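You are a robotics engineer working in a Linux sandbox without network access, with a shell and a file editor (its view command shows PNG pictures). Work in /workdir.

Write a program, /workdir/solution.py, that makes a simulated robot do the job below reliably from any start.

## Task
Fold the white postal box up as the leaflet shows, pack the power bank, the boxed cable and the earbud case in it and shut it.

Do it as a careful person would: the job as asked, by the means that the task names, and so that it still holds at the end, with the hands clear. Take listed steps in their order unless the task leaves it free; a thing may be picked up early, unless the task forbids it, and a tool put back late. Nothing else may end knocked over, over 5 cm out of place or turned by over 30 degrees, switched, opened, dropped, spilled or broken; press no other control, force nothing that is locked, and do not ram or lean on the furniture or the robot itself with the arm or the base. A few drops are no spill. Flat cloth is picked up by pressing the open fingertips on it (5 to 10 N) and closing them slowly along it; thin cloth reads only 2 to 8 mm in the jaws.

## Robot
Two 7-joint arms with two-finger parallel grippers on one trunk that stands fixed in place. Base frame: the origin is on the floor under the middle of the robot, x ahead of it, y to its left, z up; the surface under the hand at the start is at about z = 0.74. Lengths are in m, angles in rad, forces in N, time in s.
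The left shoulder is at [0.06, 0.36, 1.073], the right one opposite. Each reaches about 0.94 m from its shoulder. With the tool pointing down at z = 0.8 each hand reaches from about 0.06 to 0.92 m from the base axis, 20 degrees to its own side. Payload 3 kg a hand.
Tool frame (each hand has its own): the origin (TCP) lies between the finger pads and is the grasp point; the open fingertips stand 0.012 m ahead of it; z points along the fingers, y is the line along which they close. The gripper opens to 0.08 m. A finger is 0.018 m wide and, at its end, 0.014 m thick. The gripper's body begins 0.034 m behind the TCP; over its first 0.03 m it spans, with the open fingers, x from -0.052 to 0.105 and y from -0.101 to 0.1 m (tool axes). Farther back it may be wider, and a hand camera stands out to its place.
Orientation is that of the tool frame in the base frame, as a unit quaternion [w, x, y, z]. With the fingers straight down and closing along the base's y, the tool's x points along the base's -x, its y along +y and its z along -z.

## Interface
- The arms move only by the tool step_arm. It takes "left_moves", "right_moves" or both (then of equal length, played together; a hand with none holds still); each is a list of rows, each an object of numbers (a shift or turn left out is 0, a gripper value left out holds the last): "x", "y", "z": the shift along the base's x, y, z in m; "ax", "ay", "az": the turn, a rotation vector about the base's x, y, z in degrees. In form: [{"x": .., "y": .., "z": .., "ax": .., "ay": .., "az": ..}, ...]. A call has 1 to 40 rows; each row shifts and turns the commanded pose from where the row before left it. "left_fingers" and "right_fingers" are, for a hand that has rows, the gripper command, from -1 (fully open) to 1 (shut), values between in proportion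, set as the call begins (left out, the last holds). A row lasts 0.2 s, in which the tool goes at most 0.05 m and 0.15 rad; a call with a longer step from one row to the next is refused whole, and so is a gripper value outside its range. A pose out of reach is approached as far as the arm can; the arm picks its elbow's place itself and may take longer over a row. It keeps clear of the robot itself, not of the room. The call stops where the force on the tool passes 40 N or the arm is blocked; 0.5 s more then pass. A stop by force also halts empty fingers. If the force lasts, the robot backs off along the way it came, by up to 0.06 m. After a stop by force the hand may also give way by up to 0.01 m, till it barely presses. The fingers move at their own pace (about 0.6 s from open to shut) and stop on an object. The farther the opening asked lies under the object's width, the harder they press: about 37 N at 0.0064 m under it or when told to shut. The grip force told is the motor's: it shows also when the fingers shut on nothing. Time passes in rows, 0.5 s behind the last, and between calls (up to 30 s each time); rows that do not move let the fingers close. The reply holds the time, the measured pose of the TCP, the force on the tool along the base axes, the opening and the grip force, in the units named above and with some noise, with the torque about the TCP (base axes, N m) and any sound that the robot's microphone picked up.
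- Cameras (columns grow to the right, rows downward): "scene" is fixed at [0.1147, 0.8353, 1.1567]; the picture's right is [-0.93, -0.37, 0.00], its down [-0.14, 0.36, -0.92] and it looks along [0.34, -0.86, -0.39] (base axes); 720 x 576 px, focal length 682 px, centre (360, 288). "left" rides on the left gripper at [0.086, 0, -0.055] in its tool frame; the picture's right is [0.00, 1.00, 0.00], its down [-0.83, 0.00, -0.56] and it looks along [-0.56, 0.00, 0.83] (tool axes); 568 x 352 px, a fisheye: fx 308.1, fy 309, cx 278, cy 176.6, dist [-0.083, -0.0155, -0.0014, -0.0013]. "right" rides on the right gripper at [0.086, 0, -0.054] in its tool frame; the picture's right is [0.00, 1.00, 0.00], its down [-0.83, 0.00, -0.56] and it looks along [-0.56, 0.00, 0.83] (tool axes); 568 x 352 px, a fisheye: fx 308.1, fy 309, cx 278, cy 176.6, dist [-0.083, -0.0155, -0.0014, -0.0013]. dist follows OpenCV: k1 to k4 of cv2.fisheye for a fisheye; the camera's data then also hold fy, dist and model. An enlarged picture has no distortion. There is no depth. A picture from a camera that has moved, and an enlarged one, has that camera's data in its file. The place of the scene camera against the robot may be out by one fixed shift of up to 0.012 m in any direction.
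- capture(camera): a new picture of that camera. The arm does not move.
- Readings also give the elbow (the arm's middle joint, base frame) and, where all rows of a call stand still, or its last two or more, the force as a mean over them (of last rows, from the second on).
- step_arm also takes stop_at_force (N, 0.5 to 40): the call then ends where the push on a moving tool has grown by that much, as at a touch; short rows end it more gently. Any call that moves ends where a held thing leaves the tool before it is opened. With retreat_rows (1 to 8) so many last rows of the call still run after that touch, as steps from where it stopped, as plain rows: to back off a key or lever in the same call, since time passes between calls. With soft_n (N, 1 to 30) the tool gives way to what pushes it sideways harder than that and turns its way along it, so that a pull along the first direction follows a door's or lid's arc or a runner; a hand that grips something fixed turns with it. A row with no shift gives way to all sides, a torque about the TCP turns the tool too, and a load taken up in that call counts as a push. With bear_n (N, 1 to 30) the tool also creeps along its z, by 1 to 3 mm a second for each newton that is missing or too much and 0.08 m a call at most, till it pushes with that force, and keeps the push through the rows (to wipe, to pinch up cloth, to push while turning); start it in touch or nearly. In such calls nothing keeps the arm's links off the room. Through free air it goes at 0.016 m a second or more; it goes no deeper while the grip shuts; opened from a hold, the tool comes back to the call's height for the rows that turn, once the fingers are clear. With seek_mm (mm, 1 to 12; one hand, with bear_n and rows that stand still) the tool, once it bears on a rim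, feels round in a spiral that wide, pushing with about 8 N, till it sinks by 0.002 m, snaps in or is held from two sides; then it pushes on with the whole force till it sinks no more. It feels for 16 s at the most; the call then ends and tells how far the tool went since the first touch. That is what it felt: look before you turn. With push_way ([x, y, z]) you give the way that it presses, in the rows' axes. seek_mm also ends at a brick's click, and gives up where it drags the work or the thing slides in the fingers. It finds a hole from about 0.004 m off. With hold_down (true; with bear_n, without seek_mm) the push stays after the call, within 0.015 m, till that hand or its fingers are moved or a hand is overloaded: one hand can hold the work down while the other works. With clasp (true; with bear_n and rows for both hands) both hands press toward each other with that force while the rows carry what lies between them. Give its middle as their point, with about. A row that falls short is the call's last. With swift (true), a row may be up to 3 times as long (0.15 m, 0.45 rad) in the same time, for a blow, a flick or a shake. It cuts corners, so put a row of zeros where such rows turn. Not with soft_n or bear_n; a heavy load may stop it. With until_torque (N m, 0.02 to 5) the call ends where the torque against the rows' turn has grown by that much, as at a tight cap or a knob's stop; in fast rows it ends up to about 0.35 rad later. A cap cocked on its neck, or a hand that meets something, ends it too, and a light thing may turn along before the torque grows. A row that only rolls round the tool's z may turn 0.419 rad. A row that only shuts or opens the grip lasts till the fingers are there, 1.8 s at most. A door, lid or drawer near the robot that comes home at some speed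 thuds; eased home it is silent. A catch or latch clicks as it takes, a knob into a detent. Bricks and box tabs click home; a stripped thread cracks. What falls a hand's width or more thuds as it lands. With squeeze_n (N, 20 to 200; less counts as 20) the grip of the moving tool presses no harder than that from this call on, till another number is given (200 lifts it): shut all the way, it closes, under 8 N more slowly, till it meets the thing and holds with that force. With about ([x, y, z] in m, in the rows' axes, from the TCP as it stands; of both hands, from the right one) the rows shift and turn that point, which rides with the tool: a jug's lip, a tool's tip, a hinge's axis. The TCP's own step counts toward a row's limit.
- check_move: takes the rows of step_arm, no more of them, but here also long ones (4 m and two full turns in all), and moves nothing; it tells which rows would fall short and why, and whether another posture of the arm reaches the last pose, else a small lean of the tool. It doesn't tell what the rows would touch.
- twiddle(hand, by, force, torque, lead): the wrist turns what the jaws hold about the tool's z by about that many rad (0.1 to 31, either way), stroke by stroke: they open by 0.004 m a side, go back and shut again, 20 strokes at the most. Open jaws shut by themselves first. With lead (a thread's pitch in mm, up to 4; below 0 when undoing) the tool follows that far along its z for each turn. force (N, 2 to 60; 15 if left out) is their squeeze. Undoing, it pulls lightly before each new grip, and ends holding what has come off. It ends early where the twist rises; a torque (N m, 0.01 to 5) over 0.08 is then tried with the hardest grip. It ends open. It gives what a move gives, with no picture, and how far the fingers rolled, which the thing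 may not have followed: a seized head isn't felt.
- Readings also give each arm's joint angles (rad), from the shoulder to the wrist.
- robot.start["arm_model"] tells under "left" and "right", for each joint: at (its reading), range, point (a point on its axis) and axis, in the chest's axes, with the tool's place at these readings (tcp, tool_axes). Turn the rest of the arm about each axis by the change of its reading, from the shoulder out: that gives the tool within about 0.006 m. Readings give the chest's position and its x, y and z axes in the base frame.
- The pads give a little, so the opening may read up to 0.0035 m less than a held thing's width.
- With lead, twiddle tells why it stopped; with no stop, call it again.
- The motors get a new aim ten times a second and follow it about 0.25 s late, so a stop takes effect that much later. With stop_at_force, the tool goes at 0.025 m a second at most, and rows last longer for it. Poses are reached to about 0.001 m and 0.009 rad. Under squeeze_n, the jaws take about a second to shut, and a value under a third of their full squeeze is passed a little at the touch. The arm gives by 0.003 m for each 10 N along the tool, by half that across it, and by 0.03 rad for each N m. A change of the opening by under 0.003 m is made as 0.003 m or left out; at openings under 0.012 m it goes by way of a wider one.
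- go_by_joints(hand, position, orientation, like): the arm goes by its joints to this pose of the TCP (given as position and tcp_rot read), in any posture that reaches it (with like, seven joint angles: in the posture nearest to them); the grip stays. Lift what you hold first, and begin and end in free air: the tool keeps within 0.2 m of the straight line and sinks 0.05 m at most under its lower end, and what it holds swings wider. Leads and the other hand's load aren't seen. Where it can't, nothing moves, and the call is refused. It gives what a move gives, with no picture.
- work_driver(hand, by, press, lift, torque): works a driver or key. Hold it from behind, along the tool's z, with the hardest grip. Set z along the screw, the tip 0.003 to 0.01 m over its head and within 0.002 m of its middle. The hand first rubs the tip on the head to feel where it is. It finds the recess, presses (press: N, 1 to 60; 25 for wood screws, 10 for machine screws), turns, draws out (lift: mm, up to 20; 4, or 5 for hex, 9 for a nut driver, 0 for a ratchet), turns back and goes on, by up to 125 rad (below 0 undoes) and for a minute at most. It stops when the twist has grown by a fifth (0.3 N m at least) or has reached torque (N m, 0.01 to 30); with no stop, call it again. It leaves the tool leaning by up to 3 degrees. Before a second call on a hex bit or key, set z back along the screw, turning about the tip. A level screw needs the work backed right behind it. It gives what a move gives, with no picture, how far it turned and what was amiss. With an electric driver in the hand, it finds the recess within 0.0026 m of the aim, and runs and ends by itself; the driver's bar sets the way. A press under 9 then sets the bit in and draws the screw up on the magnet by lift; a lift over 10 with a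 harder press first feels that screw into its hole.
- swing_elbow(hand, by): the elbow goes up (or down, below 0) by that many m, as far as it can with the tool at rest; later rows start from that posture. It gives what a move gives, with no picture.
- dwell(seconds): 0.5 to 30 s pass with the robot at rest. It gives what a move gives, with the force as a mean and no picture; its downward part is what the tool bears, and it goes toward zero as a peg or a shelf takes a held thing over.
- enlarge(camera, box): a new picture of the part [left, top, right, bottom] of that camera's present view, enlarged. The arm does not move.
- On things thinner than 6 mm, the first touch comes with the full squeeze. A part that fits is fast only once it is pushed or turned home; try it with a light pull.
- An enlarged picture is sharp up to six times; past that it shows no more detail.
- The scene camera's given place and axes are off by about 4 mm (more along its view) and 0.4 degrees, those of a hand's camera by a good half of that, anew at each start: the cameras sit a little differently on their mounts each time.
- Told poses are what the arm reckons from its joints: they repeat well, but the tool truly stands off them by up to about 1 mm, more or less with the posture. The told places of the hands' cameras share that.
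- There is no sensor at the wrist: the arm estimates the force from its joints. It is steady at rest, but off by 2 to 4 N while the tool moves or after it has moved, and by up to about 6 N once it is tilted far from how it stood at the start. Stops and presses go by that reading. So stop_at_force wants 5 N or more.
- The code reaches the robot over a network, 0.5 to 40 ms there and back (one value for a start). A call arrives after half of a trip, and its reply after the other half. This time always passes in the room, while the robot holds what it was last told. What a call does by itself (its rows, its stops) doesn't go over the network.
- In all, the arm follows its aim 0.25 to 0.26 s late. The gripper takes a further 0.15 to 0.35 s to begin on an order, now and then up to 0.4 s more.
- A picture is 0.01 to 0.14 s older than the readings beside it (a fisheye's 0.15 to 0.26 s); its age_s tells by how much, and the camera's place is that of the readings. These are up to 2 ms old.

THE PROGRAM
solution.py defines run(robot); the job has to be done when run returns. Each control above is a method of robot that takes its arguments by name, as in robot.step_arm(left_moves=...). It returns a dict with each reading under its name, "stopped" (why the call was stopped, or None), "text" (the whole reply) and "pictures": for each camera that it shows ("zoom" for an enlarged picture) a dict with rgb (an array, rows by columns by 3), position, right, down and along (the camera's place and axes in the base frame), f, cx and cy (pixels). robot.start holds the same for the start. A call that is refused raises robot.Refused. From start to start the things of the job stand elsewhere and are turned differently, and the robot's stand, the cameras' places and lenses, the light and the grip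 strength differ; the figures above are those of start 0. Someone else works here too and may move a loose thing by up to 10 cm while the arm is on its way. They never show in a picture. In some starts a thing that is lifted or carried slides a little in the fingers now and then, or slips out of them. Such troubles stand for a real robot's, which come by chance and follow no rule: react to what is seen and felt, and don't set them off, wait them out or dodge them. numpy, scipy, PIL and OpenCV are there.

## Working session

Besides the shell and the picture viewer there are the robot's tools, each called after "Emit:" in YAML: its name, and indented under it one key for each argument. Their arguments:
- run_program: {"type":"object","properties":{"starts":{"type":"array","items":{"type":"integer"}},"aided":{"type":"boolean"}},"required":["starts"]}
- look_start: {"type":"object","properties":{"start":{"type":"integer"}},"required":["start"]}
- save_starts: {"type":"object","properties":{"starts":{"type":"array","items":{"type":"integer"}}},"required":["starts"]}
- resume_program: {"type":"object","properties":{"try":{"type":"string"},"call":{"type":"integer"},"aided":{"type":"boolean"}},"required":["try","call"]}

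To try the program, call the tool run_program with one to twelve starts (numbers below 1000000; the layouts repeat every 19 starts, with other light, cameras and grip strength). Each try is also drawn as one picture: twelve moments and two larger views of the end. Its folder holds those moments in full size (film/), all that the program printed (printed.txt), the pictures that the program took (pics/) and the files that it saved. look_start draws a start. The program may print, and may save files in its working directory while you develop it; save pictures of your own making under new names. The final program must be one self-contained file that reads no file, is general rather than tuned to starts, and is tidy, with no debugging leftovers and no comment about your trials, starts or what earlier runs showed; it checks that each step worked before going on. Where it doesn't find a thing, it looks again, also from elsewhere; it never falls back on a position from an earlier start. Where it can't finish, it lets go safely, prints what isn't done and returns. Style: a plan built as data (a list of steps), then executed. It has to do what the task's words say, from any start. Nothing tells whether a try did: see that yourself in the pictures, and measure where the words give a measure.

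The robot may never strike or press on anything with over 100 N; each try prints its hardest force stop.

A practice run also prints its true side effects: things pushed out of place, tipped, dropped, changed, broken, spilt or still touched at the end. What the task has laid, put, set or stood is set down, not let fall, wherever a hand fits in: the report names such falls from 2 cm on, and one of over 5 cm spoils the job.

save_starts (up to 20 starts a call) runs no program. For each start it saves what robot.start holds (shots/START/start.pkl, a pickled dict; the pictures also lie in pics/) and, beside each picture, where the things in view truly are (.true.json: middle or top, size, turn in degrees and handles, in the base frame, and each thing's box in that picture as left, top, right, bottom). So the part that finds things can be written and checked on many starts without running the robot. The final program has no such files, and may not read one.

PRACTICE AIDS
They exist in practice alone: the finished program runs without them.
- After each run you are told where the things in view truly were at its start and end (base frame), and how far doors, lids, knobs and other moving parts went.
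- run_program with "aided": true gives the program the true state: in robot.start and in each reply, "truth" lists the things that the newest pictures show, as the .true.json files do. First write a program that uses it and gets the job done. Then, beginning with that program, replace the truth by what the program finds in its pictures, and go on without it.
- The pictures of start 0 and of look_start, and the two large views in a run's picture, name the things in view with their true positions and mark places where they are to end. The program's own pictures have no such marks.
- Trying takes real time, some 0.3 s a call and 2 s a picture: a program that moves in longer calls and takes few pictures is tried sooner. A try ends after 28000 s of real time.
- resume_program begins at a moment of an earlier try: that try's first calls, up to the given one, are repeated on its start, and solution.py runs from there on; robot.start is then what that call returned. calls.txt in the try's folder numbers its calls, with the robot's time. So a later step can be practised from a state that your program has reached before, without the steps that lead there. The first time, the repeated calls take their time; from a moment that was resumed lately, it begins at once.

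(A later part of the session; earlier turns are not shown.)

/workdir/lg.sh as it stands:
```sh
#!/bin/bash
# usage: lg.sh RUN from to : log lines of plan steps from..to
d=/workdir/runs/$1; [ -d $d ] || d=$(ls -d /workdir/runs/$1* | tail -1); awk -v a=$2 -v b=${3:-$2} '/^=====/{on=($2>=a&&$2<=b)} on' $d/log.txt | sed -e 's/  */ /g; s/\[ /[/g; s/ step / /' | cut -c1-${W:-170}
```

Emit:
run_program:
  starts: [41,47,48,51,16,17,37]
  aided: true

```text
start 41: the program ran to its end; ended at 1068 s after 627 calls; force stops 0; side effects: none; picture: runs/138_start41/film.png
truly, at the start (base frame, m): white postal box middle [0.712, 0.056, 0.741], turned 6.0 degrees; power bank middle [0.613, 0.446, 0.75], turned -58.0 degrees; white postal box inside top [0.712, 0.058, 0.743], turned 6.0 degrees; boxed cable middle [0.597, -0.212, 0.75], turned -9.0 degrees; earbud case middle [0.697, -0.446, 0.75], turned 52.0 degrees; white postal box left lid wing middle [0.578, 0.239, 0.741], turned to 0.0 degrees (shut 90.0, open 0.0); white postal box left back ear middle [0.578, 0.141, 0.741], turned to 0.0 degrees (shut 90.0, open 0.0); white postal box left side middle [0.589, 0.043, 0.741], turned to 0.0 degrees (shut 90.0, open 0.0); white postal box lid middle [0.691, 0.248, 0.741], turned to 0.0 degrees (shut 90.0, open 0.0); white postal box back wall middle [0.701, 0.155, 0.741], turned to -0.0 degrees (shut 90.0, open 0.0); white postal box lid flap middle [0.682, 0.337, 0.741], turned to 0.0 degrees (shut 90.0, open 0.0); white postal box left front ear middle [0.6, -0.059, 0.741], turned to -0.0 degrees (shut 90.0, open 0.0); white postal box inner wall middle [0.728, -0.094, 0.741], turned to 0.0 degrees (shut 90.0, open 0.0); white postal box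 wall top middle [0.725, -0.069, 0.741], turned to -0.0 degrees (shut 90.0, open 0.0); white postal box front wall middle [0.723, -0.043, 0.741], turned to -0.0 degrees (shut 90.0, open 0.0); white postal box right lid wing middle [0.805, 0.263, 0.741], turned to 0.0 degrees (shut 90.0, open 0.0)
truly, at the end (base frame, m): white postal box middle [0.662, -0.107, 0.741], turned 1.0 degrees; power bank middle [0.613, -0.105, 0.753], turned -90.0 degrees; white postal box inside top [0.662, -0.105, 0.743], turned 1.0 degrees; boxed cable middle [0.712, -0.102, 0.753], turned 91.0 degrees; earbud case middle [0.662, -0.133, 0.753], turned 91.0 degrees; white postal box wall top middle [0.662, -0.18, 0.787], turned to 83.2 degrees (shut 90.0, open 0.0); white postal box lid flap middle [0.662, -0.172, 0.772], turned to 87.9 degrees (shut 90.0, open 0.0); white postal box front wall middle [0.662, -0.184, 0.764], turned to 89.4 degrees (shut 90.0, open 0.0); white postal box inner wall middle [0.662, -0.176, 0.765], turned to 95.8 degrees (shut 90.0, open 0.0); white postal box lid middle [0.661, -0.099, 0.788], turned to 91.3 degrees (shut 90.0, open 0.0); white postal box right lid wing middle [0.758, -0.102, 0.771], turned to 93.2 degrees (shut 90.0, open 0.0); white postal box right side middle [0.763, -0.106, 0.764], turned to 89.7 degrees (shut 90.0, open 0.0); white postal box left lid wing middle [0.565, -0.104, 0.771], turned to 92.5 degrees (shut 90.0, open 0.0); white postal box left side middle [0.56, -0.108, 0.764], turned to 91.1 degrees (shut 90.0, open 0.0); white postal box back wall middle [0.661, -0.029, 0.764], turned to 87.1 degrees (shut 90.0, open 0.0); white postal box right back ear middle [0.737, -0.032, 0.764], turned to 89.4 degrees (shut 90.0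, open 0.0)
truly, parts that move: white postal box left lid wing turns from 90 (shut) to 0 (open) degrees: 0 at the start, 0 to 155.3 on the way, 92.5 at the end; white postal box left back ear turns from 90 (shut) to 0 (open) degrees: 0 at the start, -60.5 to 154.9 on the way, 89.7 at the end; white postal box left side turns from 90 (shut) to 0 (open) degrees: 0 at the start, 0 to 155 on the way, 91.1 at the end; white postal box lid turns from 90 (shut) to 0 (open) degrees: 0 at the start, -0.2 to 91.3 on the way, 91.3 at the end; white postal box back wall turns from 90 (shut) to 0 (open) degrees: -0 at the start, -0.9 to 90.6 on the way, 87.1 at the end; white postal box lid flap turns from 90 (shut) to 0 (open) degrees: 0 at the start, 0 to 127.6 on the way, 87.9 at the end; white postal box left front ear turns from 90 (shut) to 0 (open) degrees: -0 at the start, -60.5 to 155.4 on the way, 89.6 at the end; white postal box inner wall turns from 90 (shut) to 0 (open) degrees: 0 at the start, 0 to 110.5 on the way, 95.8 at the end
[13] heard click, click
[32] look 622 [-1.1 16.9  0.3] bwall=104/87 lid=73/91
fside=32/26 nside=4/5 nside=38/30 fside=89/90 nside=93/93 ffear=88/? nfear=92/? iwall=18/9 fwall=29/37 iwall=40/10 fbear=90/89 nbear=90/92 fwing=26/27 fwing=92/93 nwing=18/17 nwing=92/93 lflap=27/27 lflap=63/63
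[32] END call 627 t=1068

start 47: the program ran to its end; ended at 922 s after 555 calls; force stops 7, the hardest at 40 N; side effects: none; picture: runs/138_start47/film.png
truly, at the start (base frame, m): white postal box middle [0.372, 0.027, 0.741], turned -6.0 degrees; power bank middle [0.45, 0.487, 0.75], turned 154.0 degrees; white postal box inside top [0.372, 0.029, 0.743], turned -6.0 degrees; boxed cable middle [0.369, -0.253, 0.75], turned 57.0 degrees; earbud case middle [0.249, -0.221, 0.75], turned -21.0 degrees; box leaflet middle [0.663, 0.137, 0.873], turned -91.0 degrees; white postal box right front ear middle [0.484, -0.088, 0.741], turned to -0.0 degrees (shut 90.0, open 0.0); white postal box right lid wing middle [0.507, 0.209, 0.741], turned to 0.0 degrees (shut 90.0, open 0.0); white postal box right side middle [0.495, 0.013, 0.741], turned to 0.0 degrees (shut 90.0, open 0.0); white postal box right back ear middle [0.506, 0.111, 0.741], turned to 0.0 degrees (shut 90.0, open 0.0); white postal box inner wall middle [0.355, -0.122, 0.741], turned to 0.0 degrees (shut 90.0, open 0.0); white postal box wall top middle [0.358, -0.097, 0.741], turned to -0.0 degrees (shut 90.0, open 0.0); white postal box front wall middle [0.361, -0.071, 0.741], turned to -0.0 degrees (shut 90.0, open 0.0); white postal box lid middle [0.394, 0.219, 0.741], turned to 0.0 degrees (shut 90.0, open 0.0); white postal box lid flap middle [0.404, 0.308, 0.741], turned to 0.0 degrees (shut 90.0, open 0.0); white postal box back wall middle [0.383, 0.126, 0.741], turned to -0.0 degrees (shut 90.0, open 0.0)
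truly, at the end (base frame, m): white postal box middle [0.374, -0.006, 0.742], turned -1.0 degrees; power bank middle [0.45, 0.487, 0.75], turned 154.0 degrees; white postal box inside top [0.374, -0.005, 0.743], turned -1.0 degrees; boxed cable middle [0.503, -0.391, 0.75], turned 0.0 degrees; earbud case middle [0.393, -0.409, 0.75], turned -179.0 degrees; white postal box lid middle [0.377, 0.187, 0.741], turned to 0.0 degrees (shut 90.0, open 0.0); white postal box lid flap middle [0.379, 0.276, 0.742], turned to 0.1 degrees (shut 90.0, open 0.0); white postal box left lid wing middle [0.263, 0.192, 0.742], turned to 0.1 degrees (shut 90.0, open 0.0); white postal box right lid wing middle [0.492, 0.187, 0.742], turned to 0.1 degrees (shut 90.0, open 0.0); white postal box back wall middle [0.376, 0.093, 0.742], turned to -0.0 degrees (shut 90.0, open 0.0); white postal box left back ear middle [0.299, 0.069, 0.764], turned to 88.3 degrees (shut 90.0, open 0.0); white postal box right back ear middle [0.451, 0.064, 0.764], turned to 91.6 degrees (shut 90.0, open 0.0); white postal box left side middle [0.272, -0.004, 0.764], turned to 90.1 degrees (shut 90.0, open 0.0); white postal box right side middle [0.475, -0.008, 0.764], turned to 90.0 degrees (shut 90.0, open 0.0); box leaflet middle [0.663, 0.137, 0.873], turned -91.0 degrees; white postal box wall top middle [0.372, -0.08, 0.787], turned to 80.2 degrees (shut 90.0, open 0.0)
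truly, parts that move: white postal box right front ear turns from 90 (shut) to 0 (open) degrees: -0 at the start, -60.9 to 155.1 on the way, 89.6 at the end; white postal box right lid wing turns from 90 (shut) to 0 (open) degrees: 0 at the start, 0 to 0.1 on the way, 0.1 at the end; white postal box right side turns from 90 (shut) to 0 (open) degrees: 0 at the start, 0 to 155.1 on the way, 90 at the end; white postal box right back ear turns from 90 (shut) to 0 (open) degrees: 0 at the start, -60.8 to 155.5 on the way, 91.6 at the end; white postal box inner wall turns from 90 (shut) to 0 (open) degrees: 0 at the start, 0 to 110.6 on the way, 98.7 at the end; white postal box wall top turns from 90 (shut) to 0 (open) degrees: -0 at the start, -0 to 97.6 on the way, 80.2 at the end; white postal box front wall turns from 90 (shut) to 0 (open) degrees: -0 at the start, -0.2 to 91.5 on the way, 89.4 at the end; white postal box lid turns from 90 (shut) to 0 (open) degrees: 0 at the start, -0.3 to 0.2 on the way, 0 at the end
[13] the arm stopped: stopped in row 6 (left hand): the force on the tool passed its limit at 40 N (the readings ar
[13] look x4 277 [3.6 0.7 1. ] iwall=-1/18 fside=94/87 nside=94/88 fwall=61/?
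[13] look x2 286 [-3.7  0.8 -0.6] fwall=61/48 wtop=0/5 iwall=-1/18 fside=94/87 nside=94/88
[13] look x2 301 [-4.   1.  -0.6] fwall=61/47 wtop=0/5 iwall=-1/18 fside=94/87 nside=94/88
[13] heard click, click
[19] the arm stopped: stopped in row 13 (left hand): the force on the tool passed its limit at 40 N (the readings a
[19] the arm stopped: stopped in row 10 (left hand): the force on the tool passed its limit at 40 N (the readings a
[19] the arm stopped: stopped in row 5 (left hand): the force on the tool passed its limit at 40 N (the readings ar
[19] the arm stopped: stopped in row 5 (left hand): the force on the tool passed its limit at 40 N (the readings ar
[19] the arm stopped: stopped in row 8 (left hand): the force on the tool passed its limit at 40 N (the readings ar
[19] the arm stopped: stopped in row 6 (left hand): the force on the tool passed its limit at 40 N (the readings ar
fside=15/25 nside=22/25 fside=94/93 nside=94/93 ffear=91/91 nfear=94/? iwall=12/9 iwall=21/18 fwall=24/35 iwall=41/18 fbear=86/92 nbear=84/88
[19] NOT DONE

start 48: the program ran to its end; ended at 1074 s after 642 calls; force stops 1, the hardest at 40 N; side effects: none; picture: runs/138_start48/film.png
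truly, at the start (base frame, m): white postal box middle [0.578, -0.024, 0.741], turned -180.0 degrees; power bank middle [0.414, 0.298, 0.75], turned -154.0 degrees; white postal box inside top [0.578, -0.026, 0.743], turned -180.0 degrees; boxed cable middle [0.432, -0.375, 0.75], turned 64.0 degrees; earbud case middle [0.571, -0.393, 0.75], turned -80.0 degrees; white postal box inner wall middle [0.577, 0.126, 0.741], turned to 0.0 degrees (shut 90.0, open 0.0); white postal box wall top middle [0.577, 0.101, 0.741], turned to -0.0 degrees (shut 90.0, open 0.0); white postal box front wall middle [0.577, 0.075, 0.741], turned to -0.0 degrees (shut 90.0, open 0.0); white postal box left front ear middle [0.701, 0.078, 0.741], turned to -0.0 degrees (shut 90.0, open 0.0); white postal box lid flap middle [0.58, -0.307, 0.741], turned to 0.0 degrees (shut 90.0, open 0.0); white postal box right front ear middle [0.453, 0.077, 0.741], turned to -0.0 degrees (shut 90.0, open 0.0); white postal box left side middle [0.702, -0.024, 0.741], turned to 0.0 degrees (shut 90.0, open 0.0); white postal box right lid wing middle [0.465, -0.221, 0.741], turned to 0.0 degrees (shut 90.0, open 0.0); white postal box lid middle [0.579, -0.218, 0.741], turned to 0.0 degrees (shut 90.0, open 0.0); white postal box right side middle [0.454, -0.025, 0.741], turned to 0.0 degrees (shut 90.0, open 0.0); white postal box left lid wing middle [0.693, -0.22, 0.741], turned to 0.0 degrees (shut 90.0, open 0.0)
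truly, at the end (base frame, m): white postal box middle [0.518, 0.062, 0.741], turned 178.0 degrees; white postal box wall top middle [0.521, 0.135, 0.787], turned to 79.6 degrees (shut 90.0, open 0.0); white postal box lid flap middle [0.521, 0.127, 0.769], turned to 87.1 degrees (shut 90.0, open 0.0); white postal box front wall middle [0.521, 0.139, 0.764], turned to 89.5 degrees (shut 90.0, open 0.0); white postal box inner wall middle [0.521, 0.132, 0.766], turned to 99.4 degrees (shut 90.0, open 0.0); white postal box lid middle [0.518, 0.055, 0.787], turned to 92.4 degrees (shut 90.0, open 0.0); white postal box left side middle [0.619, 0.058, 0.764], turned to 91.0 degrees (shut 90.0, open 0.0); white postal box right lid wing middle [0.422, 0.061, 0.77], turned to 91.7 degrees (shut 90.0, open 0.0); white postal box right side middle [0.417, 0.066, 0.764], turned to 91.0 degrees (shut 90.0, open 0.0); white postal box back wall middle [0.515, -0.016, 0.764], turned to 87.2 degrees (shut 90.0, open 0.0); box leaflet middle [0.882, -0.064, 0.873], turned -88.0 degrees
truly, parts that move: white postal box inner wall turns from 90 (shut) to 0 (open) degrees: 0 at the start, 0 to 101.7 on the way, 99.4 at the end; white postal box wall top turns from 90 (shut) to 0 (open) degrees: -0 at the start, -0.7 to 97 on the way, 79.6 at the end; white postal box front wall turns from 90 (shut) to 0 (open) degrees: -0 at the start, -0.1 to 91.7 on the way, 89.5 at the end; white postal box left front ear turns from 90 (shut) to 0 (open) degrees: -0 at the start, -54 to 153.8 on the way, 89.6 at the end; white postal box lid flap turns from 90 (shut) to 0 (open) degrees: 0 at the start, 0 to 127.7 on the way, 87.1 at the end; white postal box right front ear turns from 90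 (shut) to 0 (open) degrees: -0 at the start, -56.4 to 155.1 on the way, 89.6 at the end; white postal box left side turns from 90 (shut) to 0 (open) degrees: 0 at the start, 0 to 153.1 on the way, 91 at the end; white postal box right lid wing turns from 90 (shut) to 0 (open) degrees: 0 at the start, 0 to 154.3 on the way, 91.7 at the end
[1] the power bank isn't where it was expected
[4] the arm stopped: stopped in row 22 (left hand): the force on the tool passed its limit at 40 N (the readings a
[13] heard click, click
[32] look 637 [-1.7 14.6 -0.6] bwall=104/87 lid=74/92
fside=29/26 nside=1/0 nside=4/2 nside=21/22 fside=91/91 nside=92/92 ffear=86/? nfear=90/? iwall=13/9 fwall=40/38 iwall=7/11 fbear=88/? nbear=90/89 fwing=28/27 fwing=89/92 nwing=19/17 nwing=92/92 lflap=27/26 lflap=63/64
[32] END call 642 t=1074

start 51: the program ran to its end; ended at 976 s after 549 calls; force stops 0; side effects: none; picture: runs/138_start51/film.png
truly, at the start (base frame, m): white postal box middle [0.534, 0.122, 0.741], turned 170.0 degrees; power bank middle [0.437, 0.363, 0.75], turned 92.0 degrees; white postal box inside top [0.534, 0.121, 0.743], turned 170.0 degrees; boxed cable middle [0.593, -0.359, 0.75], turned -125.0 degrees; earbud case middle [0.755, -0.167, 0.75], turned 140.0 degrees; white postal box wall top middle [0.556, 0.245, 0.741], turned to -0.0 degrees (shut 90.0, open 0.0); white postal box inner wall middle [0.561, 0.27, 0.741], turned to 0.0 degrees (shut 90.0, open 0.0); white postal box front wall middle [0.552, 0.22, 0.741], turned to -0.0 degrees (shut 90.0, open 0.0); white postal box left front ear middle [0.674, 0.201, 0.741], turned to -0.0 degrees (shut 90.0, open 0.0); white postal box left lid wing middle [0.612, -0.091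, 0.741], turned to 0.0 degrees (shut 90.0, open 0.0); white postal box lid flap middle [0.485, -0.156, 0.741], turned to 0.0 degrees (shut 90.0, open 0.0); white postal box left side middle [0.657, 0.1, 0.741], turned to 0.0 degrees (shut 90.0, open 0.0); white postal box right front ear middle [0.43, 0.244, 0.741], turned to -0.0 degrees (shut 90.0, open 0.0); white postal box lid middle [0.5, -0.068, 0.741], turned to -0.0 degrees (shut 90.0, open 0.0); white postal box left back ear middle [0.639, 0.003, 0.741], turned to 0.0 degrees (shut 90.0, open 0.0); white postal box right side middle [0.412, 0.144, 0.741], turned to 0.0 degrees (shut 90.0, open 0.0)
truly, at the end (base frame, m): white postal box wall top middle [0.553, 0.14, 0.787], turned to 80.5 degrees (shut 90.0, open 0.0); white postal box front wall middle [0.553, 0.144, 0.764], turned to 89.4 degrees (shut 90.0, open 0.0); white postal box lid flap middle [0.553, 0.132, 0.767], turned to 86.4 degrees (shut 90.0, open 0.0); white postal box inner wall middle [0.553, 0.137, 0.766], turned to 98.4 degrees (shut 90.0, open 0.0); white postal box lid middle [0.551, 0.06, 0.786], turned to 93.1 degrees (shut 90.0, open 0.0); white postal box left side middle [0.652, 0.065, 0.764], turned to 91.3 degrees (shut 90.0, open 0.0); white postal box right lid wing middle [0.455, 0.064, 0.769], turned to 92.2 degrees (shut 90.0, open 0.0); white postal box right side middle [0.451, 0.069, 0.764], turned to 91.4 degrees (shut 90.0, open 0.0); white postal box back wall middle [0.55, -0.011, 0.764], turned to 87.2 degrees (shut 90.0, open 0.0); box leaflet middle [0.949, 0.003, 0.873], turned -97.0 degrees
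truly, parts that move: white postal box wall top turns from 90 (shut) to 0 (open) degrees: -0 at the start, -0 to 98.2 on the way, 80.5 at the end; white postal box inner wall turns from 90 (shut) to 0 (open) degrees: 0 at the start, 0 to 108.8 on the way, 98.4 at the end; white postal box front wall turns from 90 (shut) to 0 (open) degrees: -0 at the start, -0 to 92.1 on the way, 89.4 at the end; white postal box left front ear turns from 90 (shut) to 0 (open) degrees: -0 at the start, -52.7 to 154.2 on the way, 89.6 at the end; white postal box left lid wing turns from 90 (shut) to 0 (open) degrees: 0 at the start, 0 to 156 on the way, 92.7 at the end; white postal box lid flap turns from 90 (shut) to 0 (open) degrees: 0 at the start, 0 to 129 on the way, 86.4 at the end; white postal box left side turns from 90 (shut) to 0 (open) degrees: 0 at the start, 0 to 152.7 on the way, 91.3 at the end; white postal box right front ear turns from 90 (shut) to 0 (open) degrees: -0 at the start, -56.9 to 154.8 on the way, 89.6 at the end
[13] heard click, click
[32] look 544 [-0.2 14.1 -0.1] bwall=101/87 lid=77/93
fside=29/26 nside=13/12 fside=90/91 nside=92/92 ffear=88/? nfear=89/? iwall=17/9 fwall=27/38 iwall=39/10 fbear=88/? nbear=92/? fwing=25/26 fwing=92/93 nwing=17/15 nwing=92/92 lflap=21/22 lflap=64/65
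[32] END call 549 t=976

start 16: the program ran to its end; ended at 1111 s after 657 calls; force stops 1, the hardest at 45 N; side effects: none; picture: runs/138_start16/film.png
truly, at the start (base frame, m): white postal box middle [0.589, -0.004, 0.741], turned 28.0 degrees; power bank middle [0.67, 0.338, 0.75], turned 17.0 degrees; white postal box inside top [0.588, -0.003, 0.743], turned 28.0 degrees; boxed cable middle [0.667, -0.265, 0.75], turned 6.0 degrees; earbud case middle [0.818, -0.35, 0.75], turned -12.0 degrees; white postal box right lid wing middle [0.597, 0.223, 0.741], turned to 0.0 degrees (shut 90.0, open 0.0); white postal box lid middle [0.498, 0.166, 0.741], turned to -0.0 degrees (shut 90.0, open 0.0); white postal box back wall middle [0.542, 0.083, 0.741], turned to -0.0 degrees (shut 90.0, open 0.0); white postal box right back ear middle [0.652, 0.141, 0.741], turned to 0.0 degrees (shut 90.0, open 0.0); white postal box lid flap middle [0.455, 0.245, 0.741], turned to 0.0 degrees (shut 90.0, open 0.0); white postal box left lid wing middle [0.396, 0.115, 0.741], turned to 0.0 degrees (shut 90.0, open 0.0); white postal box right side middle [0.698, 0.054, 0.741], turned to 0.0 degrees (shut 90.0, open 0.0); white postal box left front ear middle [0.528, -0.153, 0.741], turned to -0.0 degrees (shut 90.0, open 0.0); white postal box left back ear middle [0.433, 0.024, 0.741], turned to 0.0 degrees (shut 90.0, open 0.0); white postal box inner wall middle [0.66, -0.137, 0.741], turned to -0.0 degrees (shut 90.0, open 0.0); white postal box wall top middle [0.648, -0.115, 0.741], turned to -0.0 degrees (shut 90.0, open 0.0)
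truly, at the end (base frame, m): white postal box middle [0.603, -0.128, 0.741], turned 3.0 degrees; power bank middle [0.554, -0.129, 0.753], turned -87.0 degrees; white postal box inside top [0.603, -0.126, 0.743], turned 3.0 degrees; boxed cable middle [0.653, -0.12, 0.753], turned 93.0 degrees; earbud case middle [0.605, -0.152, 0.753], turned 92.0 degrees; white postal box wall top middle [0.607, -0.201, 0.787], turned to 79.8 degrees (shut 90.0, open 0.0); white postal box front wall middle [0.607, -0.205, 0.764], turned to 89.5 degrees (shut 90.0, open 0.0); white postal box inner wall middle [0.607, -0.198, 0.766], turned to 99.1 degrees (shut 90.0, open 0.0); white postal box lid flap middle [0.607, -0.193, 0.766], turned to 86.1 degrees (shut 90.0, open 0.0); white postal box lid middle [0.603, -0.121, 0.785], turned to 93.5 degrees (shut 90.0, open 0.0); white postal box right lid wing middle [0.699, -0.119, 0.768], turned to 93.9 degrees (shut 90.0, open 0.0); white postal box right side middle [0.705, -0.123, 0.764], turned to 89.7 degrees (shut 90.0, open 0.0); white postal box left lid wing middle [0.508, -0.129, 0.768], turned to 94.4 degrees (shut 90.0, open 0.0); white postal box left side middle [0.503, -0.133, 0.764], turned to 91.3 degrees (shut 90.0, open 0.0); white postal box back wall middle [0.6, -0.05, 0.764], turned to 87.3 degrees (shut 90.0, open 0.0); white postal box right back ear middle [0.676, -0.051, 0.764], turned to 89.4 degrees (shut 90.0, open 0.0)
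truly, parts that move: white postal box right lid wing turns from 90 (shut) to 0 (open) degrees: 0 at the start, 0 to 158 on the way, 93.9 at the end; white postal box lid turns from 90 (shut) to 0 (open) degrees: -0 at the start, -0.2 to 93.5 on the way, 93.5 at the end; white postal box back wall turns from 90 (shut) to 0 (open) degrees: -0 at the start, -0.1 to 90.6 on the way, 87.3 at the end; white postal box right back ear turns from 90 (shut) to 0 (open) degrees: 0 at the start, -48.3 to 154.6 on the way, 89.4 at the end; white postal box lid flap turns from 90 (shut) to 0 (open) degrees: 0 at the start, 0 to 127.2 on the way, 86.1 at the end; white postal box left lid wing turns from 90 (shut) to 0 (open) degrees: 0 at the start, 0 to 158.7 on the way, 94.4 at the end; white postal box right side turns from 90 (shut) to 0 (open) degrees: 0 at the start, 0 to 151.5 on the way, 89.7 at the end; white postal box left front ear turns from 90 (shut) to 0 (open) degrees: -0 at the start, -65.7 to 153.9 on the way, 89.6 at the end
[13] the arm stopped: stopped in row 6 (right hand): the force on the tool passed its limit at 45 N (the readings a
[13] heard click, click
fside=29/26 nside=3/3 nside=36/28 fside=91/90 nside=93/94 ffear=90/? nfear=90/? iwall=15/8 fwall=40/38 iwall=7/9 fwall=52/? iwall=66/14 fbear=90/91 nbear=92/91 fwing=24/26 fwing=94/94 nwing=17/18 nwing=93/95 lflap=26/26 lflap=63/64 bwall=85/87 lid=95/94
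[32] END call 657 t=1111

start 17: the program ran to its end; ended at 915 s after 618 calls; force stops 5, the hardest at 40 N; side effects: none; picture: runs/138_start17/film.png
truly, at the start (base frame, m): white postal box middle [0.624, 0.084, 0.741], turned 177.0 degrees; power bank middle [0.559, 0.386, 0.75], turned 111.0 degrees; white postal box inside top [0.624, 0.082, 0.743], turned 177.0 degrees; boxed cable middle [0.49, -0.417, 0.75], turned -48.0 degrees; earbud case middle [0.524, -0.281, 0.75], turned 26.0 degrees; white postal box inner wall middle [0.631, 0.234, 0.741], turned to 0.0 degrees (shut 90.0, open 0.0); white postal box wall top middle [0.63, 0.209, 0.741], turned to -0.0 degrees (shut 90.0, open 0.0); white postal box front wall middle [0.628, 0.183, 0.741], turned to -0.0 degrees (shut 90.0, open 0.0); white postal box right front ear middle [0.505, 0.191, 0.741], turned to -0.0 degrees (shut 90.0, open 0.0); white postal box right side middle [0.5, 0.09, 0.741], turned to 0.0 degrees (shut 90.0, open 0.0); white postal box left front ear middle [0.752, 0.18, 0.741], turned to -0.0 degrees (shut 90.0, open 0.0); white postal box lid flap middle [0.61, -0.199, 0.741], turned to 0.0 degrees (shut 90.0, open 0.0); white postal box right lid wing middle [0.501, -0.107, 0.741], turned to 0.0 degrees (shut 90.0, open 0.0); white postal box left side middle [0.748, 0.078, 0.741], turned to 0.0 degrees (shut 90.0, open 0.0); white postal box lid middle [0.615, -0.109, 0.741], turned to 0.0 degrees (shut 90.0, open 0.0); white postal box back wall middle [0.619, -0.015, 0.741], turned to -0.0 degrees (shut 90.0, open 0.0)
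truly, at the end (base frame, m): white postal box middle [0.563, 0.015, 0.742], turned -161.0 degrees; power bank middle [0.561, 0.445, 0.75], turned 180.0 degrees; white postal box inside top [0.564, 0.014, 0.743], turned -161.0 degrees; boxed cable middle [0.49, -0.417, 0.75], turned -48.0 degrees; earbud case middle [0.583, -0.392, 0.75], turned 0.0 degrees; white postal box right front ear middle [0.473, 0.06, 0.762], turned to 94.1 degrees (shut 90.0, open 0.0); white postal box back wall middle [0.595, -0.078, 0.742], turned to -0.0 degrees (shut 90.0, open 0.0); white postal box wall top middle [0.523, 0.134, 0.742], turned to 0.4 degrees (shut 90.0, open 0.0); white postal box front wall middle [0.531, 0.109, 0.742], turned to 1.0 degrees (shut 90.0, open 0.0); white postal box inner wall middle [0.514, 0.158, 0.743], turned to 0.3 degrees (shut 90.0, open 0.0); white postal box lid middle [0.626, -0.167, 0.741], turned to 0.0 degrees (shut 90.0, open 0.0); white postal box right back ear middle [0.485, -0.11, 0.765], turned to -37.3 degrees (shut 90.0, open 0.0); white postal box left front ear middle [0.609, 0.108, 0.764], turned to 90.4 degrees (shut 90.0, open 0.0); white postal box right lid wing middle [0.519, -0.207, 0.742], turned to 0.2 degrees (shut 90.0, open 0.0); white postal box right side middle [0.469, -0.017, 0.764], turned to 94.3 degrees (shut 90.0, open 0.0); white postal box left back ear middle [0.7, -0.04, 0.764], turned to -22.0 degrees (shut 90.0, open 0.0)
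truly, parts that move: white postal box inner wall turns from 90 (shut) to 0 (open) degrees: 0 at the start, -0.4 to 0.3 on the way, 0.3 at the end; white postal box wall top turns from 90 (shut) to 0 (open) degrees: -0 at the start, -0.5 to 0.4 on the way, 0.4 at the end; white postal box front wall turns from 90 (shut) to 0 (open) degrees: -0 at the start, -0 to 1 on the way, 1 at the end; white postal box right front ear turns from 90 (shut) to 0 (open) degrees: -0 at the start, -66.8 to 94.1 on the way, 94.1 at the end; white postal box right side turns from 90 (shut) to 0 (open) degrees: 0 at the start, 0 to 157 on the way, 94.3 at the end; white postal box left front ear turns from 90 (shut) to 0 (open) degrees: -0 at the start, -44.8 to 155.1 on the way, 90.4 at the end; white postal box lid flap turns from 90 (shut) to 0 (open) degrees: 0 at the start, 0 to 0 on the way, 0 at the end; white postal box right lid wing turns from 90 (shut) to 0 (open) degrees: 0 at the start, 0 to 0.2 on the way, 0.2 at the end
[4] the near side is lifted by only 0 mm
[10] the arm stopped: stopped in row 21 (right hand): the force on the tool passed its limit at 40 N (the readings 
[10] the arm stopped: stopped in row 20 (left hand): the force on the tool passed its limit at 40 N (the readings a
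[10] the arm stopped: stopped in row 21 (right hand): the force on the tool passed its limit at 40 N (the readings 
[10] the arm stopped: stopped in row 21 (left hand): the force on the tool passed its limit at 40 N (the readings a
[10] the arm stopped: stopped in row 21 (right hand): the force on the tool passed its limit at 40 N (the readings 
[10] REFUSED dwell 36 is not a number from 0.5 to 30
[10] 36 is not a number from 0.5 to 30
fside=31/26 nside=0/0 nside=0/0 nside=0/1 nside=3/3 nside=35/28 fside=89/90 nside=94/94 ffear=87/? nfear=92/94 nfear=94/? nfear=94/94 nfear=94/94 nfear=94/94
[10] NOT DONE

start 37: the program ran to its end; ended at 1567 s after 1037 calls; force stops 1, the hardest at 40 N; side effects: none; picture: runs/138_start37/film.png
truly, at the start (base frame, m): white postal box middle [0.591, 0.091, 0.741], turned -179.0 degrees; power bank middle [0.639, 0.38, 0.75], turned -163.0 degrees; white postal box inside top [0.591, 0.09, 0.743], turned -179.0 degrees; boxed cable middle [0.703, -0.259, 0.75], turned 172.0 degrees; earbud case middle [0.545, -0.275, 0.75], turned 137.0 degrees; white postal box right front ear middle [0.465, 0.191, 0.741], turned to -0.0 degrees (shut 90.0, open 0.0); white postal box wall top middle [0.589, 0.217, 0.741], turned to -0.0 degrees (shut 90.0, open 0.0); white postal box front wall middle [0.589, 0.191, 0.741], turned to -0.0 degrees (shut 90.0, open 0.0); white postal box inner wall middle [0.589, 0.242, 0.741], turned to 0.0 degrees (shut 90.0, open 0.0); white postal box right side middle [0.467, 0.089, 0.741], turned to 0.0 degrees (shut 90.0, open 0.0); white postal box lid flap middle [0.596, -0.191, 0.741], turned to 0.0 degrees (shut 90.0, open 0.0); white postal box left front ear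 middle [0.713, 0.195, 0.741], turned to -0.0 degrees (shut 90.0, open 0.0); white postal box lid middle [0.595, -0.102, 0.741], turned to 0.0 degrees (shut 90.0, open 0.0); white postal box right back ear middle [0.469, -0.009, 0.741], turned to 0.0 degrees (shut 90.0, open 0.0); white postal box back wall middle [0.593, -0.008, 0.741], turned to -0.0 degrees (shut 90.0, open 0.0); white postal box right lid wing middle [0.481, -0.107, 0.741], turned to 0.0 degrees (shut 90.0, open 0.0)
truly, at the end (base frame, m): white postal box middle [0.625, 0.064, 0.741], turned 176.0 degrees; white postal box wall top middle [0.63, 0.138, 0.787], turned to 80.9 degrees (shut 90.0, open 0.0); white postal box lid flap middle [0.629, 0.13, 0.771], turned to 87.7 degrees (shut 90.0, open 0.0); white postal box front wall middle [0.63, 0.141, 0.764], turned to 89.4 degrees (shut 90.0, open 0.0); white postal box inner wall middle [0.629, 0.134, 0.766], turned to 98.1 degrees (shut 90.0, open 0.0); white postal box lid middle [0.625, 0.057, 0.788], turned to 91.7 degrees (shut 90.0, open 0.0); white postal box left side middle [0.726, 0.058, 0.764], turned to 90.7 degrees (shut 90.0, open 0.0); white postal box right lid wing middle [0.529, 0.067, 0.771], turned to 92.1 degrees (shut 90.0, open 0.0); white postal box right side middle [0.524, 0.071, 0.764], turned to 91.0 degrees (shut 90.0, open 0.0); white postal box back wall middle [0.62, -0.013, 0.764], turned to 87.1 degrees (shut 90.0, open 0.0); box leaflet middle [0.951, 0.144, 0.873], turned -70.0 degrees
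truly, parts that move: white postal box right front ear turns from 90 (shut) to 0 (open) degrees: -0 at the start, -61.8 to 151.9 on the way, 89.6 at the end; white postal box wall top turns from 90 (shut) to 0 (open) degrees: -0 at the start, -0.4 to 98.1 on the way, 80.9 at the end; white postal box front wall turns from 90 (shut) to 0 (open) degrees: -0 at the start, -0 to 91.5 on the way, 89.4 at the end; white postal box inner wall turns from 90 (shut) to 0 (open) degrees: 0 at the start, 0 to 101.9 on the way, 98.1 at the end; white postal box right side turns from 90 (shut) to 0 (open) degrees: 0 at the start, 0 to 155.4 on the way, 91 at the end; white postal box lid flap turns from 90 (shut) to 0 (open) degrees: 0 at the start, 0 to 135.1 on the way, 87.7 at the end; white postal box left front ear turns from 90 (shut) to 0 (open) degrees: -0 at the start, -49.5 to 151.9 on the way, 89.6 at the end; white postal box lid turns from 90 (shut) to 0 (open) degrees: 0 at the start, -0.2 to 91.7 on the way, 91.7 at the end
[4] the near side is lifted by only 0 mm
[4] the arm stopped: stopped in row 9 (right hand): the force on the tool passed its limit at 40 N (the readings a
[4] the near side is lifted by only 0 mm
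[4] the near side is lifted by only -0 mm
[4] the near side is lifted by only 0 mm
[11] look 670 [-0.7 -3.7 -0.2] iwall=15/9 fbear=-38/-25
[13] heard click, click
[32] look 1032 [ 0.2 12.9  0.2] bwall=103/87 lid=74/92
fside=31/27 nside=-2/0 nside=-1/0 nside=0/0 nside=-1/? nside=-0/0 nside=-1/0 nside=1/0 nside=-1/0 nside=0/0 nside=-1/0 nside=0/0 nside=0/1 nside=1/1 nside=34/24 fside=90/90 nside=92/93 ffear=86/? nfear=85/? fwall=39/37 iwall=8/11 fbear=94/91 nbear=92/92 fwing=28/28 fwing=92/93 nwing=17/16 nwing=91/92 lflap=25/27 lflap=67/68
[32] END call 1037 t=1567
```

```bash
cd /workdir; W=200 ./lg.sh 138_start47 19 | head -70
```

```text
===== 19 lay the box square again call 378
379 t688 *L [97.3 67.5 171. ] F[3 0 1] o80 e47 j0.5 e33 j0.6
380 t689 go_b *L [98.2 71.5 170. ] F[1 0 0] o80 e46 j0.8 e33 j0.6
381 t690 *W [96.4 -392.7 169.6] F[0 1 1] o80 e46 j0.8 e33 j0.6
382 t692 go_b *W [97.8 -393.4 169.9] F[-2 0 2] o80 e46 j0.8 e36 j0.6
383 t695 *W [-0.5 -135.1 169.8] F[-1 1 0] o80 e46 j0.8 e32 j0.6
 LOOK (384, 'right') [0.6 1. -0. ] fbear=86/92 | x 0.3710 y 0.0706 yaw -1.65
 AGREE [431.6 36218. 26. ]
386 t697 *W [70.5 -399.3 170.1] F[-2 0 0] o80 e46 j0.8 e37 j0.6
387 t699 *L [-1. 205. 79.8] F[1 -1 -2] o60 e47 j0.6 e37 j0.6
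388 t700 *L [-0.5 204.5 13.8] F[0 -2 0] o60 e47 j0.6 e37 j0.6
389 t701 *L [-0.1 204.5 4.3] F[2 -1 14] o60 e48 j0.6 e37 j0.6
390 t702 *L [0. 204.5 4.3] F[1 -3 11] o60 e48 j0.6 e37 j0.6
391 t705 *L [-0.1 164.1 4.4] F[0 -2 0] o60 d[-1.4 112.7 3. ] row 13 (left hand): the force on the tool passed its limit at 40 e47 j0.6 e37 j0.6
 PRINT the arm stopped: stopped in row 13 (left hand): the force on the tool passed its limit at 40 N (the readings are from after the stop); the commanded pose is now the measured one
392 t706 *W [70.5 -398.4 170. ] F[0 1 1] o80 e46 j0.6 e37 j0.6
393 t707 *W [71.6 -439.1 170. ] F[-1 1 0] o80 e46 j0.6 e37 j0.6
394 t708 *L [0.5 164.7 4.8] F[0 -1 0] o67 e46 j0.6 e37 j0.6
395 t710 *L [0.3 165.2 79.9] F[1 0 -1] o67 e45 j0.6 e37 j0.6
396 t711 *L [-1.1 205. 80.2] F[0 0 1] o67 e47 j0.6 e37 j0.6
397 t712 *L [96.8 72.9 170.8] F[2 -1 1] o80 e42 j0.9 e37 j0.6
398 t713 go_b *L [97.2 71.8 170.2] F[2 -2 -2] o80 e46 j0.8 e37 j0.6
399 t714 *W [95.6 -392.6 170. ] F[0 0 1] o80 e46 j0.8 e36 j0.6
400 t715 go_b *W [95.9 -393. 169.9] F[-1 0 1] o80 e46 j0.8 e36 j0.6
401 t716 *L [97.3 72. 350.2] F[1 -1 -2] o80 *W [96.7 -392.6 350.3] F[-1 0 0] o80 e50 j1.3 e38 j1.2
402 t720 *L [93.8 182.3 389.3] F[2 -1 0] o80 *W [108.8 -317.8 389.6] F[-1 0 0] o80 e51 j1.3 e34 j1.2
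405 t721 *L [34.5 180.9 389.6] F[2 -1 -1] o80 *W [49.3 -319.6 389.8] F[0 1 0] o80 e49 j1.7 e34 j1.7
 ITEM earbud case [1.5 9.5] 86 doubt 5.3
 ITEM earbud case [3.5 2.5] -3 doubt 7.9
 ITEM earbud case [-1.5 11.6] -1 doubt 6.2
 ITEM earbud case [-2. 1.3] -1 doubt 2.0
 ITEM power bank [-0. -0.2] -0 doubt 3.7
 ITEM power bank [3.6 -10.7] 8 doubt 12.8
 ITEM power bank [1.3 0.2] 0 doubt 3.9
 ITEM power bank [-2.4 -3.7] 1 doubt 13.6
 ITEM boxed cable [0. 11.6] -1 doubt 6.7
 ITEM boxed cable [-0.7 1.5] 0 doubt 2.2
 ITEM boxed cable [-1.9 9.6] -1 doubt 5.2
 ITEM boxed cable [-1.8 1.5] 3 doubt 3.1
 LOOK (407, 'right') [-0.3 0.3 0. ] fbear=86/92 | x 0.3709 y 0.0429 yaw -1.59
 AGREE [357.4 18115. 77. ]
409 t726 *L [91.5 99.5 170. ] F[2 -1 -2] o80 e22 j1.2 e34 j1.7
410 t729 go_b *L [96.7 99.7 169.9] F[1 0 -1] o80 e46 j0.8 e34 j1.7
411 t730 *W [90.4 -365.7 171.1] F[-2 0 1] o80 e46 j0.8 e35 j1.1
412 t733 go_b *W [95.5 -365.1 169.9] F[-3 1 1] o80 e46 j0.8 e36 j0.6
413 t736 *L [-0.6 330.8 170.2] F[2 -2 -1] o80 e60 j1.1 e36 j0.6
414 t738 *W [-0.2 -135.6 170.3] F[-1 0 0] o80 e60 j1.1 e32 j0.6
 LOOK (416, 'right') [0.2 0.9 0.1] fbear=86/92 | x 0.3715 y 0.0436 yaw -1.44
 AGREE [423.7 38418. 58. ]
418 t741 *W [67.7 -371.9 170.3] F[0 0 1] o80 e60 j1.1 e37 j0.6
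419 t743 *L [0.3 205.1 80.9] F[0 -1 1] o60 e47 j0.7 e37 j0.6
420 t744 *L [-0.6 204.8 14. ] F[1 -2 0] o60 e47 j0.6 e37 j0.6
421 t745 *L [-0. 205.1 4.3] F[-1 2 15] o60 e47 j0.6 e37 j0.6
422 t746 *L [-0. 205.1 4.3] F[3 0 12] o60 e47 j0.6 e37 j0.6
423 t749 *L [-0.9 177.7 4.6] F[1 -1 1] o60 d[0.2 126.1 3. ] row 10 (left hand): the force on the tool passed its limit at 40 e46 j0.6 e37 j0.6
 PRINT the arm stopped: stopped in row 10 (left hand): the force on the tool passed its limit at 40 N (the readings are from after the stop); the commanded pose is now the measured one
424 t750 *W [67.2 -372.2 170.2] F[-1 0 1] o80 e46 j0.6 e37 j0.6
425 t751 *W [68.8 -412.9 170.4] F[0 0 1] o80 d[0.1 -1.6 0.2] e46 j0.6 e37 j0.6
426 t752 *L [-0.8 178. 4.7] F[2 -1 0] o67 e46 j0.6 e37 j0.6
427 t754 *L [-0.9 177.7 79.9] F[1 0 -2] o67 e45 j0.6 e37 j0.6
428 t755 *L [-1.9 217.8 80.3] F[2 -3 0] o67 e47 j0.6 e37 j0.6
429 t756 *L [95.4 100.3 170.1] F[1 -2 1] o80 e43 j0.9 e37 j0.6
430 t757 go_b *L [96.4 99.1 170.1] F[1 -1 1] o80 e46 j0.8 e37 j0.6
431 t758 *W [94.1 -367. 170. ] F[-1 1 1] o80 e46 j0.8 e36 j0.6
432 t759 go_b *W [93.8 -366.6 170. ] F[-1 1 1] o80 e46 j0.8 e36 j0.6
433 t760 *L [96.2 99.2 348.9] F[1 -2 -2] o80 *W [93. -366.7 351. ] F[-1 0 2] o80 e50 j1.3 e38 j1.2
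434 t763 *L [92. 258.5 390.1] F[1 -1 -1] o80 *W [107.2 -341.1 389.8] F[0 -1 2] o80 e53 j1.4 e34 j1.2
437 t765 *L [32.6 256.9 389. ] F[1 0 -2] o80 *W [47.4 -342.3 390.1] F[-2 -1 0] o80 e51 j1.7 e34 j1.7
 ITEM earbud case [7.7 0. ] 82 doubt 8.8
 ITEM earbud case [-2.5 15.2] 86 doubt 6.8
```

```bash
cd /workdir && W=200 ./lg.sh 138_start17 8 10 | head -90
```

```text
===== 8 lay the blank square again call 323
324 t468 *L [9.4 322.6 169.9] F[0 1 0] o80 e31 j0.7 e50 j0.9
325 t468 go_b *L [9.4 322.6 169.9] F[0 1 0] o80 e31 j0.7 e50 j0.9
326 t469 *W [-21.9 -141.9 170.5] F[0 -2 -1] o80 e31 j0.7 e50 j0.9
327 t470 go_b *W [-21.1 -141.4 169.4] F[-1 -2 0] o80 e31 j0.7 e50 j0.9
328 t472 *W [-0.9 -135.7 170.8] F[1 0 -1] o80 e31 j0.7 e50 j0.9
 LOOK (329, 'left') [-0. 0.5 -0.3] | x 0.5715 y 0.0516 yaw 176.24
 AGREE [414.2 60100. 492. ]
331 t475 *W [-29.7 -276.2 170.1] F[-1 -2 1] o80 e34 j0.7 e50 j0.9
332 t476 *L [0.1 204.9 79.9] F[0 1 0] o60 e35 j0.7 e43 j0.9
333 t477 *L [-0.3 205. 13.7] F[-1 1 1] o60 e35 j0.7 e42 j0.9
334 t479 *L [0.3 205. 4.1] F[-3 3 10] o60 e35 j0.7 e42 j0.8
335 t481 *L [-10. 197.5 4.2] F[5 4 9] o60 e35 j0.7 e42 j0.8
336 t482 *L [-12.3 196.8 79.5] F[0 1 0] o60 e35 j0.7 e42 j0.9
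337 t484 *L [21.1 331.5 169.8] F[0 0 -1] o80 e35 j0.7 e46 j0.9
338 t485 go_b *L [21.2 329.8 170.5] F[-1 2 -1] o80 e35 j0.7 e50 j0.9
339 t487 *W [-9.5 -135.4 171. ] F[1 -2 -1] o80 e32 j0.7 e50 j0.9
340 t488 go_b *W [-8.8 -135.3 170.2] F[1 -2 -1] o80 e31 j0.7 e50 j0.9
341 t489 *W [0.2 -134.7 170. ] F[-1 -1 0] o80 e31 j0.7 e50 j0.9
342 t490 *L [0.3 329.2 169.8] F[1 1 -1] o80 e31 j0.7 e50 j0.9
 LOOK (344, 'right') [0. 1.3 -0.3] | x 0.5639 y 0.0585 yaw 175.77
 AGREE [375. 51994. 347.5]
===== 9 fold the far front ear in call 345
346 t494 *L [-0.5 103.9 78.8] F[-1 1 0] o80 d[-0.4 -1.2 -1.2] e31 j0.7 e40 j0.8
347 t495 *L [-0.4 103.9 12.8] F[-1 1 1] o80 d[-0.3 -1.1 -1.2] e31 j0.7 e39 j0.7
348 t496 *L [1. 104.1 3.5] F[-2 3 13] o80 e31 j0.7 e39 j0.7
349 t497 *L [1. 104.1 3.5] F[-2 3 18] o80 e31 j0.7 e39 j0.7
 LOOK (350, 'left') [-0.1 0.8 -0.2] fbear=-38/-22 | x 0.5641 y 0.0591 yaw 175.79
 AGREE [306.4 53417. 514. ]
352 t501 *W [141. -86.7 80.4] F[-1 -1 1] o0 L [0.9 104.7 3.5] F[-2 2 18] o80 e24 j0.9 e39 j0.7
353 t502 *W [140.8 -87.1 10.2] F[-1 0 -1] o0 L [0.9 104.6 3.5] F[-2 3 18] o80 e24 j0.8 e39 j0.7
354 t507 *W [72.2 -47.4 10.9] F[-1 -2 1] o0 L [0.9 104.6 3.5] F[-2 3 18] o80 e23 j0.4 e39 j0.7
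355 t513 dwel L [0.9 104.6 3.5] F[-2 3 18] o80 e23 j0.4 e39 j0.7
356 t515 *W [76.1 -103.5 11. ] F[0 0 0] o0 L [0.9 104.6 3.5] F[-2 3 18] o80 e29 j0.6 e39 j0.7
357 t519 *W [-0.1 -134.5 170.2] F[0 -1 -1] o80 L [0.9 104.6 3.5] F[-2 2 18] o80 e32 j0.7 e39 j0.7
 LOOK (358, 'left') [0.5 0.5 -0.1] fbear=-38/-22 ffear=87/? | x 0.5646 y 0.0594 yaw 175.94
 AGREE [294.5 52340. 366. ]
===== 10 fold the near front ear in call 359
360 t524 *W [-140.3 -87.7 79.5] F[-1 -2 0] o0 L [0.1 104.9 3.5] F[-2 3 17] o80 e31 j0.2 e39 j0.7
361 t525 *W [-139.6 -87.2 10.7] F[-1 0 0] o0 L [0.1 104.9 3.5] F[-3 3 19] o80 e27 j0.1 e39 j0.7
362 t530 *W [-66.8 -55.7 13.1] F[-3 0 0] o0 d[5.5 -8.9 2.1] row 21 (right hand): the force on the tool passed its limit at 4 e35 j0.3 e39 j0.7
 PRINT the arm stopped: stopped in row 21 (right hand): the force on the tool passed its limit at 40 N (the readings are from after the stop); the commanded pose is now the measured one
363 t531 *W [-67.3 -57.7 79.8] F[-2 -1 -1] o0 d[-0.5 -2. -0.4] e36 j0.5 e39 j0.7
364 t532 *W [-70.2 -97.7 80.3] F[1 1 -1] o0 d[-0.5 -2.1 0.1] e37 j0.5 e39 j0.7
365 t533 *L [3. 110.3 3.7] F[-2 -1 0] o80 e37 j0.5 e39 j0.7
366 t535 *L [2.9 110.1 80. ] F[-1 1 -1] o80 e37 j0.5 e40 j0.8
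367 t535 *L [5.2 148.9 80. ] F[0 0 -1] o80 d[-0.7 -1.5 0. ] e37 j0.5 e42 j0.8
368 t537 *L [19. 327.6 169.7] F[-1 -2 0] o80 e37 j0.5 e50 j0.8
369 t538 go_b *L [19. 328.6 170.5] F[-1 1 -1] o80 e37 j0.5 e50 j0.9
370 t540 *W [-15.5 -134.7 169.8] F[0 -1 -1] o80 d[-0.3 -1.9 -0.4] e38 j0.7 e50 j0.9
371 t542 go_b *W [-13.9 -134.5 169.4] F[-1 -1 0] o80 e31 j0.7 e50 j0.9
372 t544 *W [-14.8 -134.8 349.9] F[0 -1 0] o80 *L [19.2 329.1 349.5] F[-1 1 -2] o80 e34 j1.1 e51 j1.3
373 t547 *W [-108.1 -182.9 389.5] F[0 -1 -1] o80 *L [-72.7 316.2 389.3] F[0 1 0] o80 e36 j1.2 e49 j1.3
376 t548 *W [-167.3 -178.8 390.4] F[0 1 -2] o80 *L [-132.4 319.8 389.7] F[1 0 0] o80 e35 j1.7 e48 j1.7
 ITEM earbud case [-3.9 4. ] 0 doubt 3.8
 ITEM earbud case [-2.4 -0.6] 0 doubt 2.0
 ITEM earbud case [-3.5 -0.9] 4 doubt 4.7
 ITEM earbud case [-3.1 -1.3] 0 doubt 1.4
 ITEM power bank [0.9 -1.7] 0 doubt 4.4
 ITEM power bank [-0.7 -6.4] -1 doubt 15.7
 ITEM power bank [0.9 -3.3] -1 doubt 3.3
 ITEM power bank [0.5 -8.1] 1 doubt 15.8
 ITEM boxed cable [-2.5 -0.3] -1 doubt 1.5
 ITEM boxed cable [-3.1 -1.9] -1 doubt 1.0
 LOOK (378, 'right') [-0.6 1.6 -0.3] nfear=92/94 | x 0.5610 y 0.0299 yaw 182.69
 AGREE [391.1 23025.8 94.2]
380 t558 *L [-19.5 300.6 170.1] F[-1 1 0] o80 e35 j1.7 e22 j1.3
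381 t561 go_b *L [-14.8 299.3 169.8] F[0 1 1] o80 e35 j1.7 e50 j0.9
382 t562 *W [2.4 -164.5 171.1] F[0 -1 0] o80 e31 j1.2 e50 j0.9
383 t565 go_b *W [6.7 -164.6 169.9] F[1 -1 0] o80 e31 j0.7 e50 j0.9
384 t567 *W [-0.2 -134.8 169.8] F[-1 -1 0] o80 e31 j0.7 e50 j0.9
385 t568 *L [-0.3 330.6 170.6] F[-1 -1 0] o80 e31 j0.7 e51 j0.9
 LOOK (387, 'right') [0.2 1.3 -0.4] | x 0.5618 y 0.0303 yaw 182.54
 AGREE [362.8 50263.5 235.5]
389 t570 *L [0.3 105.5 80. ] F[-1 1 0] o80 e31 j0.7 e42 j0.8
390 t572 *L [0. 104.9 13.8] F[0 2 0] o80 e31 j0.7 e41 j0.7
391 t573 *L [0.4 105.2 3.6] F[-4 1 12] o80 e31 j0.7 e41 j0.7
392 t574 *L [0.4 105.2 3.5] F[-3 2 17] o80 e31 j0.7 e41 j0.7
393 t575 *L [0.4 105.2 3.4] F[0 2 18] o80 e31 j0.7 e41 j0.7
 LOOK (394, 'left') [0.4 0.8 -0.2] fbear=-38/-22 | x 0.5618 y 0.0308 yaw 182.73
 AGREE [293.9 50954. 205. ]
396 t580 *W [-141.1 -88.8 79.8] F[-1 0 0] o0 L [-0. 105.7 3.4] F[1 1 18] o80 e28 j0.3 e41 j0.7
397 t581 *W [-140.3 -88.3 11.2] F[0 -1 -2] o0 L [-0. 105.7 3.4] F[1 1 18] o80 e25 j0.1 e41 j0.7
398 t585 *W [-63.7 -71.8 10.8] F[0 0 0] o10 d[8.4 -25.8 -0.4] row 20 (left hand): the force on the tool passed its limit at 40 e35 j0.2 e41 j0.7
 PRINT the arm stopped: stopped in row 20 (left hand): the force on the tool passed its limit at 40 N (the readings are from after the stop); the commanded pose is now the measured one
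399 t587 *W [-62.8 -71.9 13.6] F[-1 -3 7] o80 e35 j0.2 e41 j0.7
400 t588 *W [-64.1 -71.9 80.9] F[-1 0 -1] o80 e36 j0.4 e41 j0.7
401 t589 *W [-62.2 -111.7 81.3] F[0 2 0] o80 e38 j0.4 e41 j0.7
402 t590 *L [1.9 111.7 3.7] F[0 2 2] o80 e38 j0.4 e41 j0.7
403 t592 *L [2.1 112.7 79.3] F[0 1 -2] o80 e38 j0.4 e42 j0.8
```

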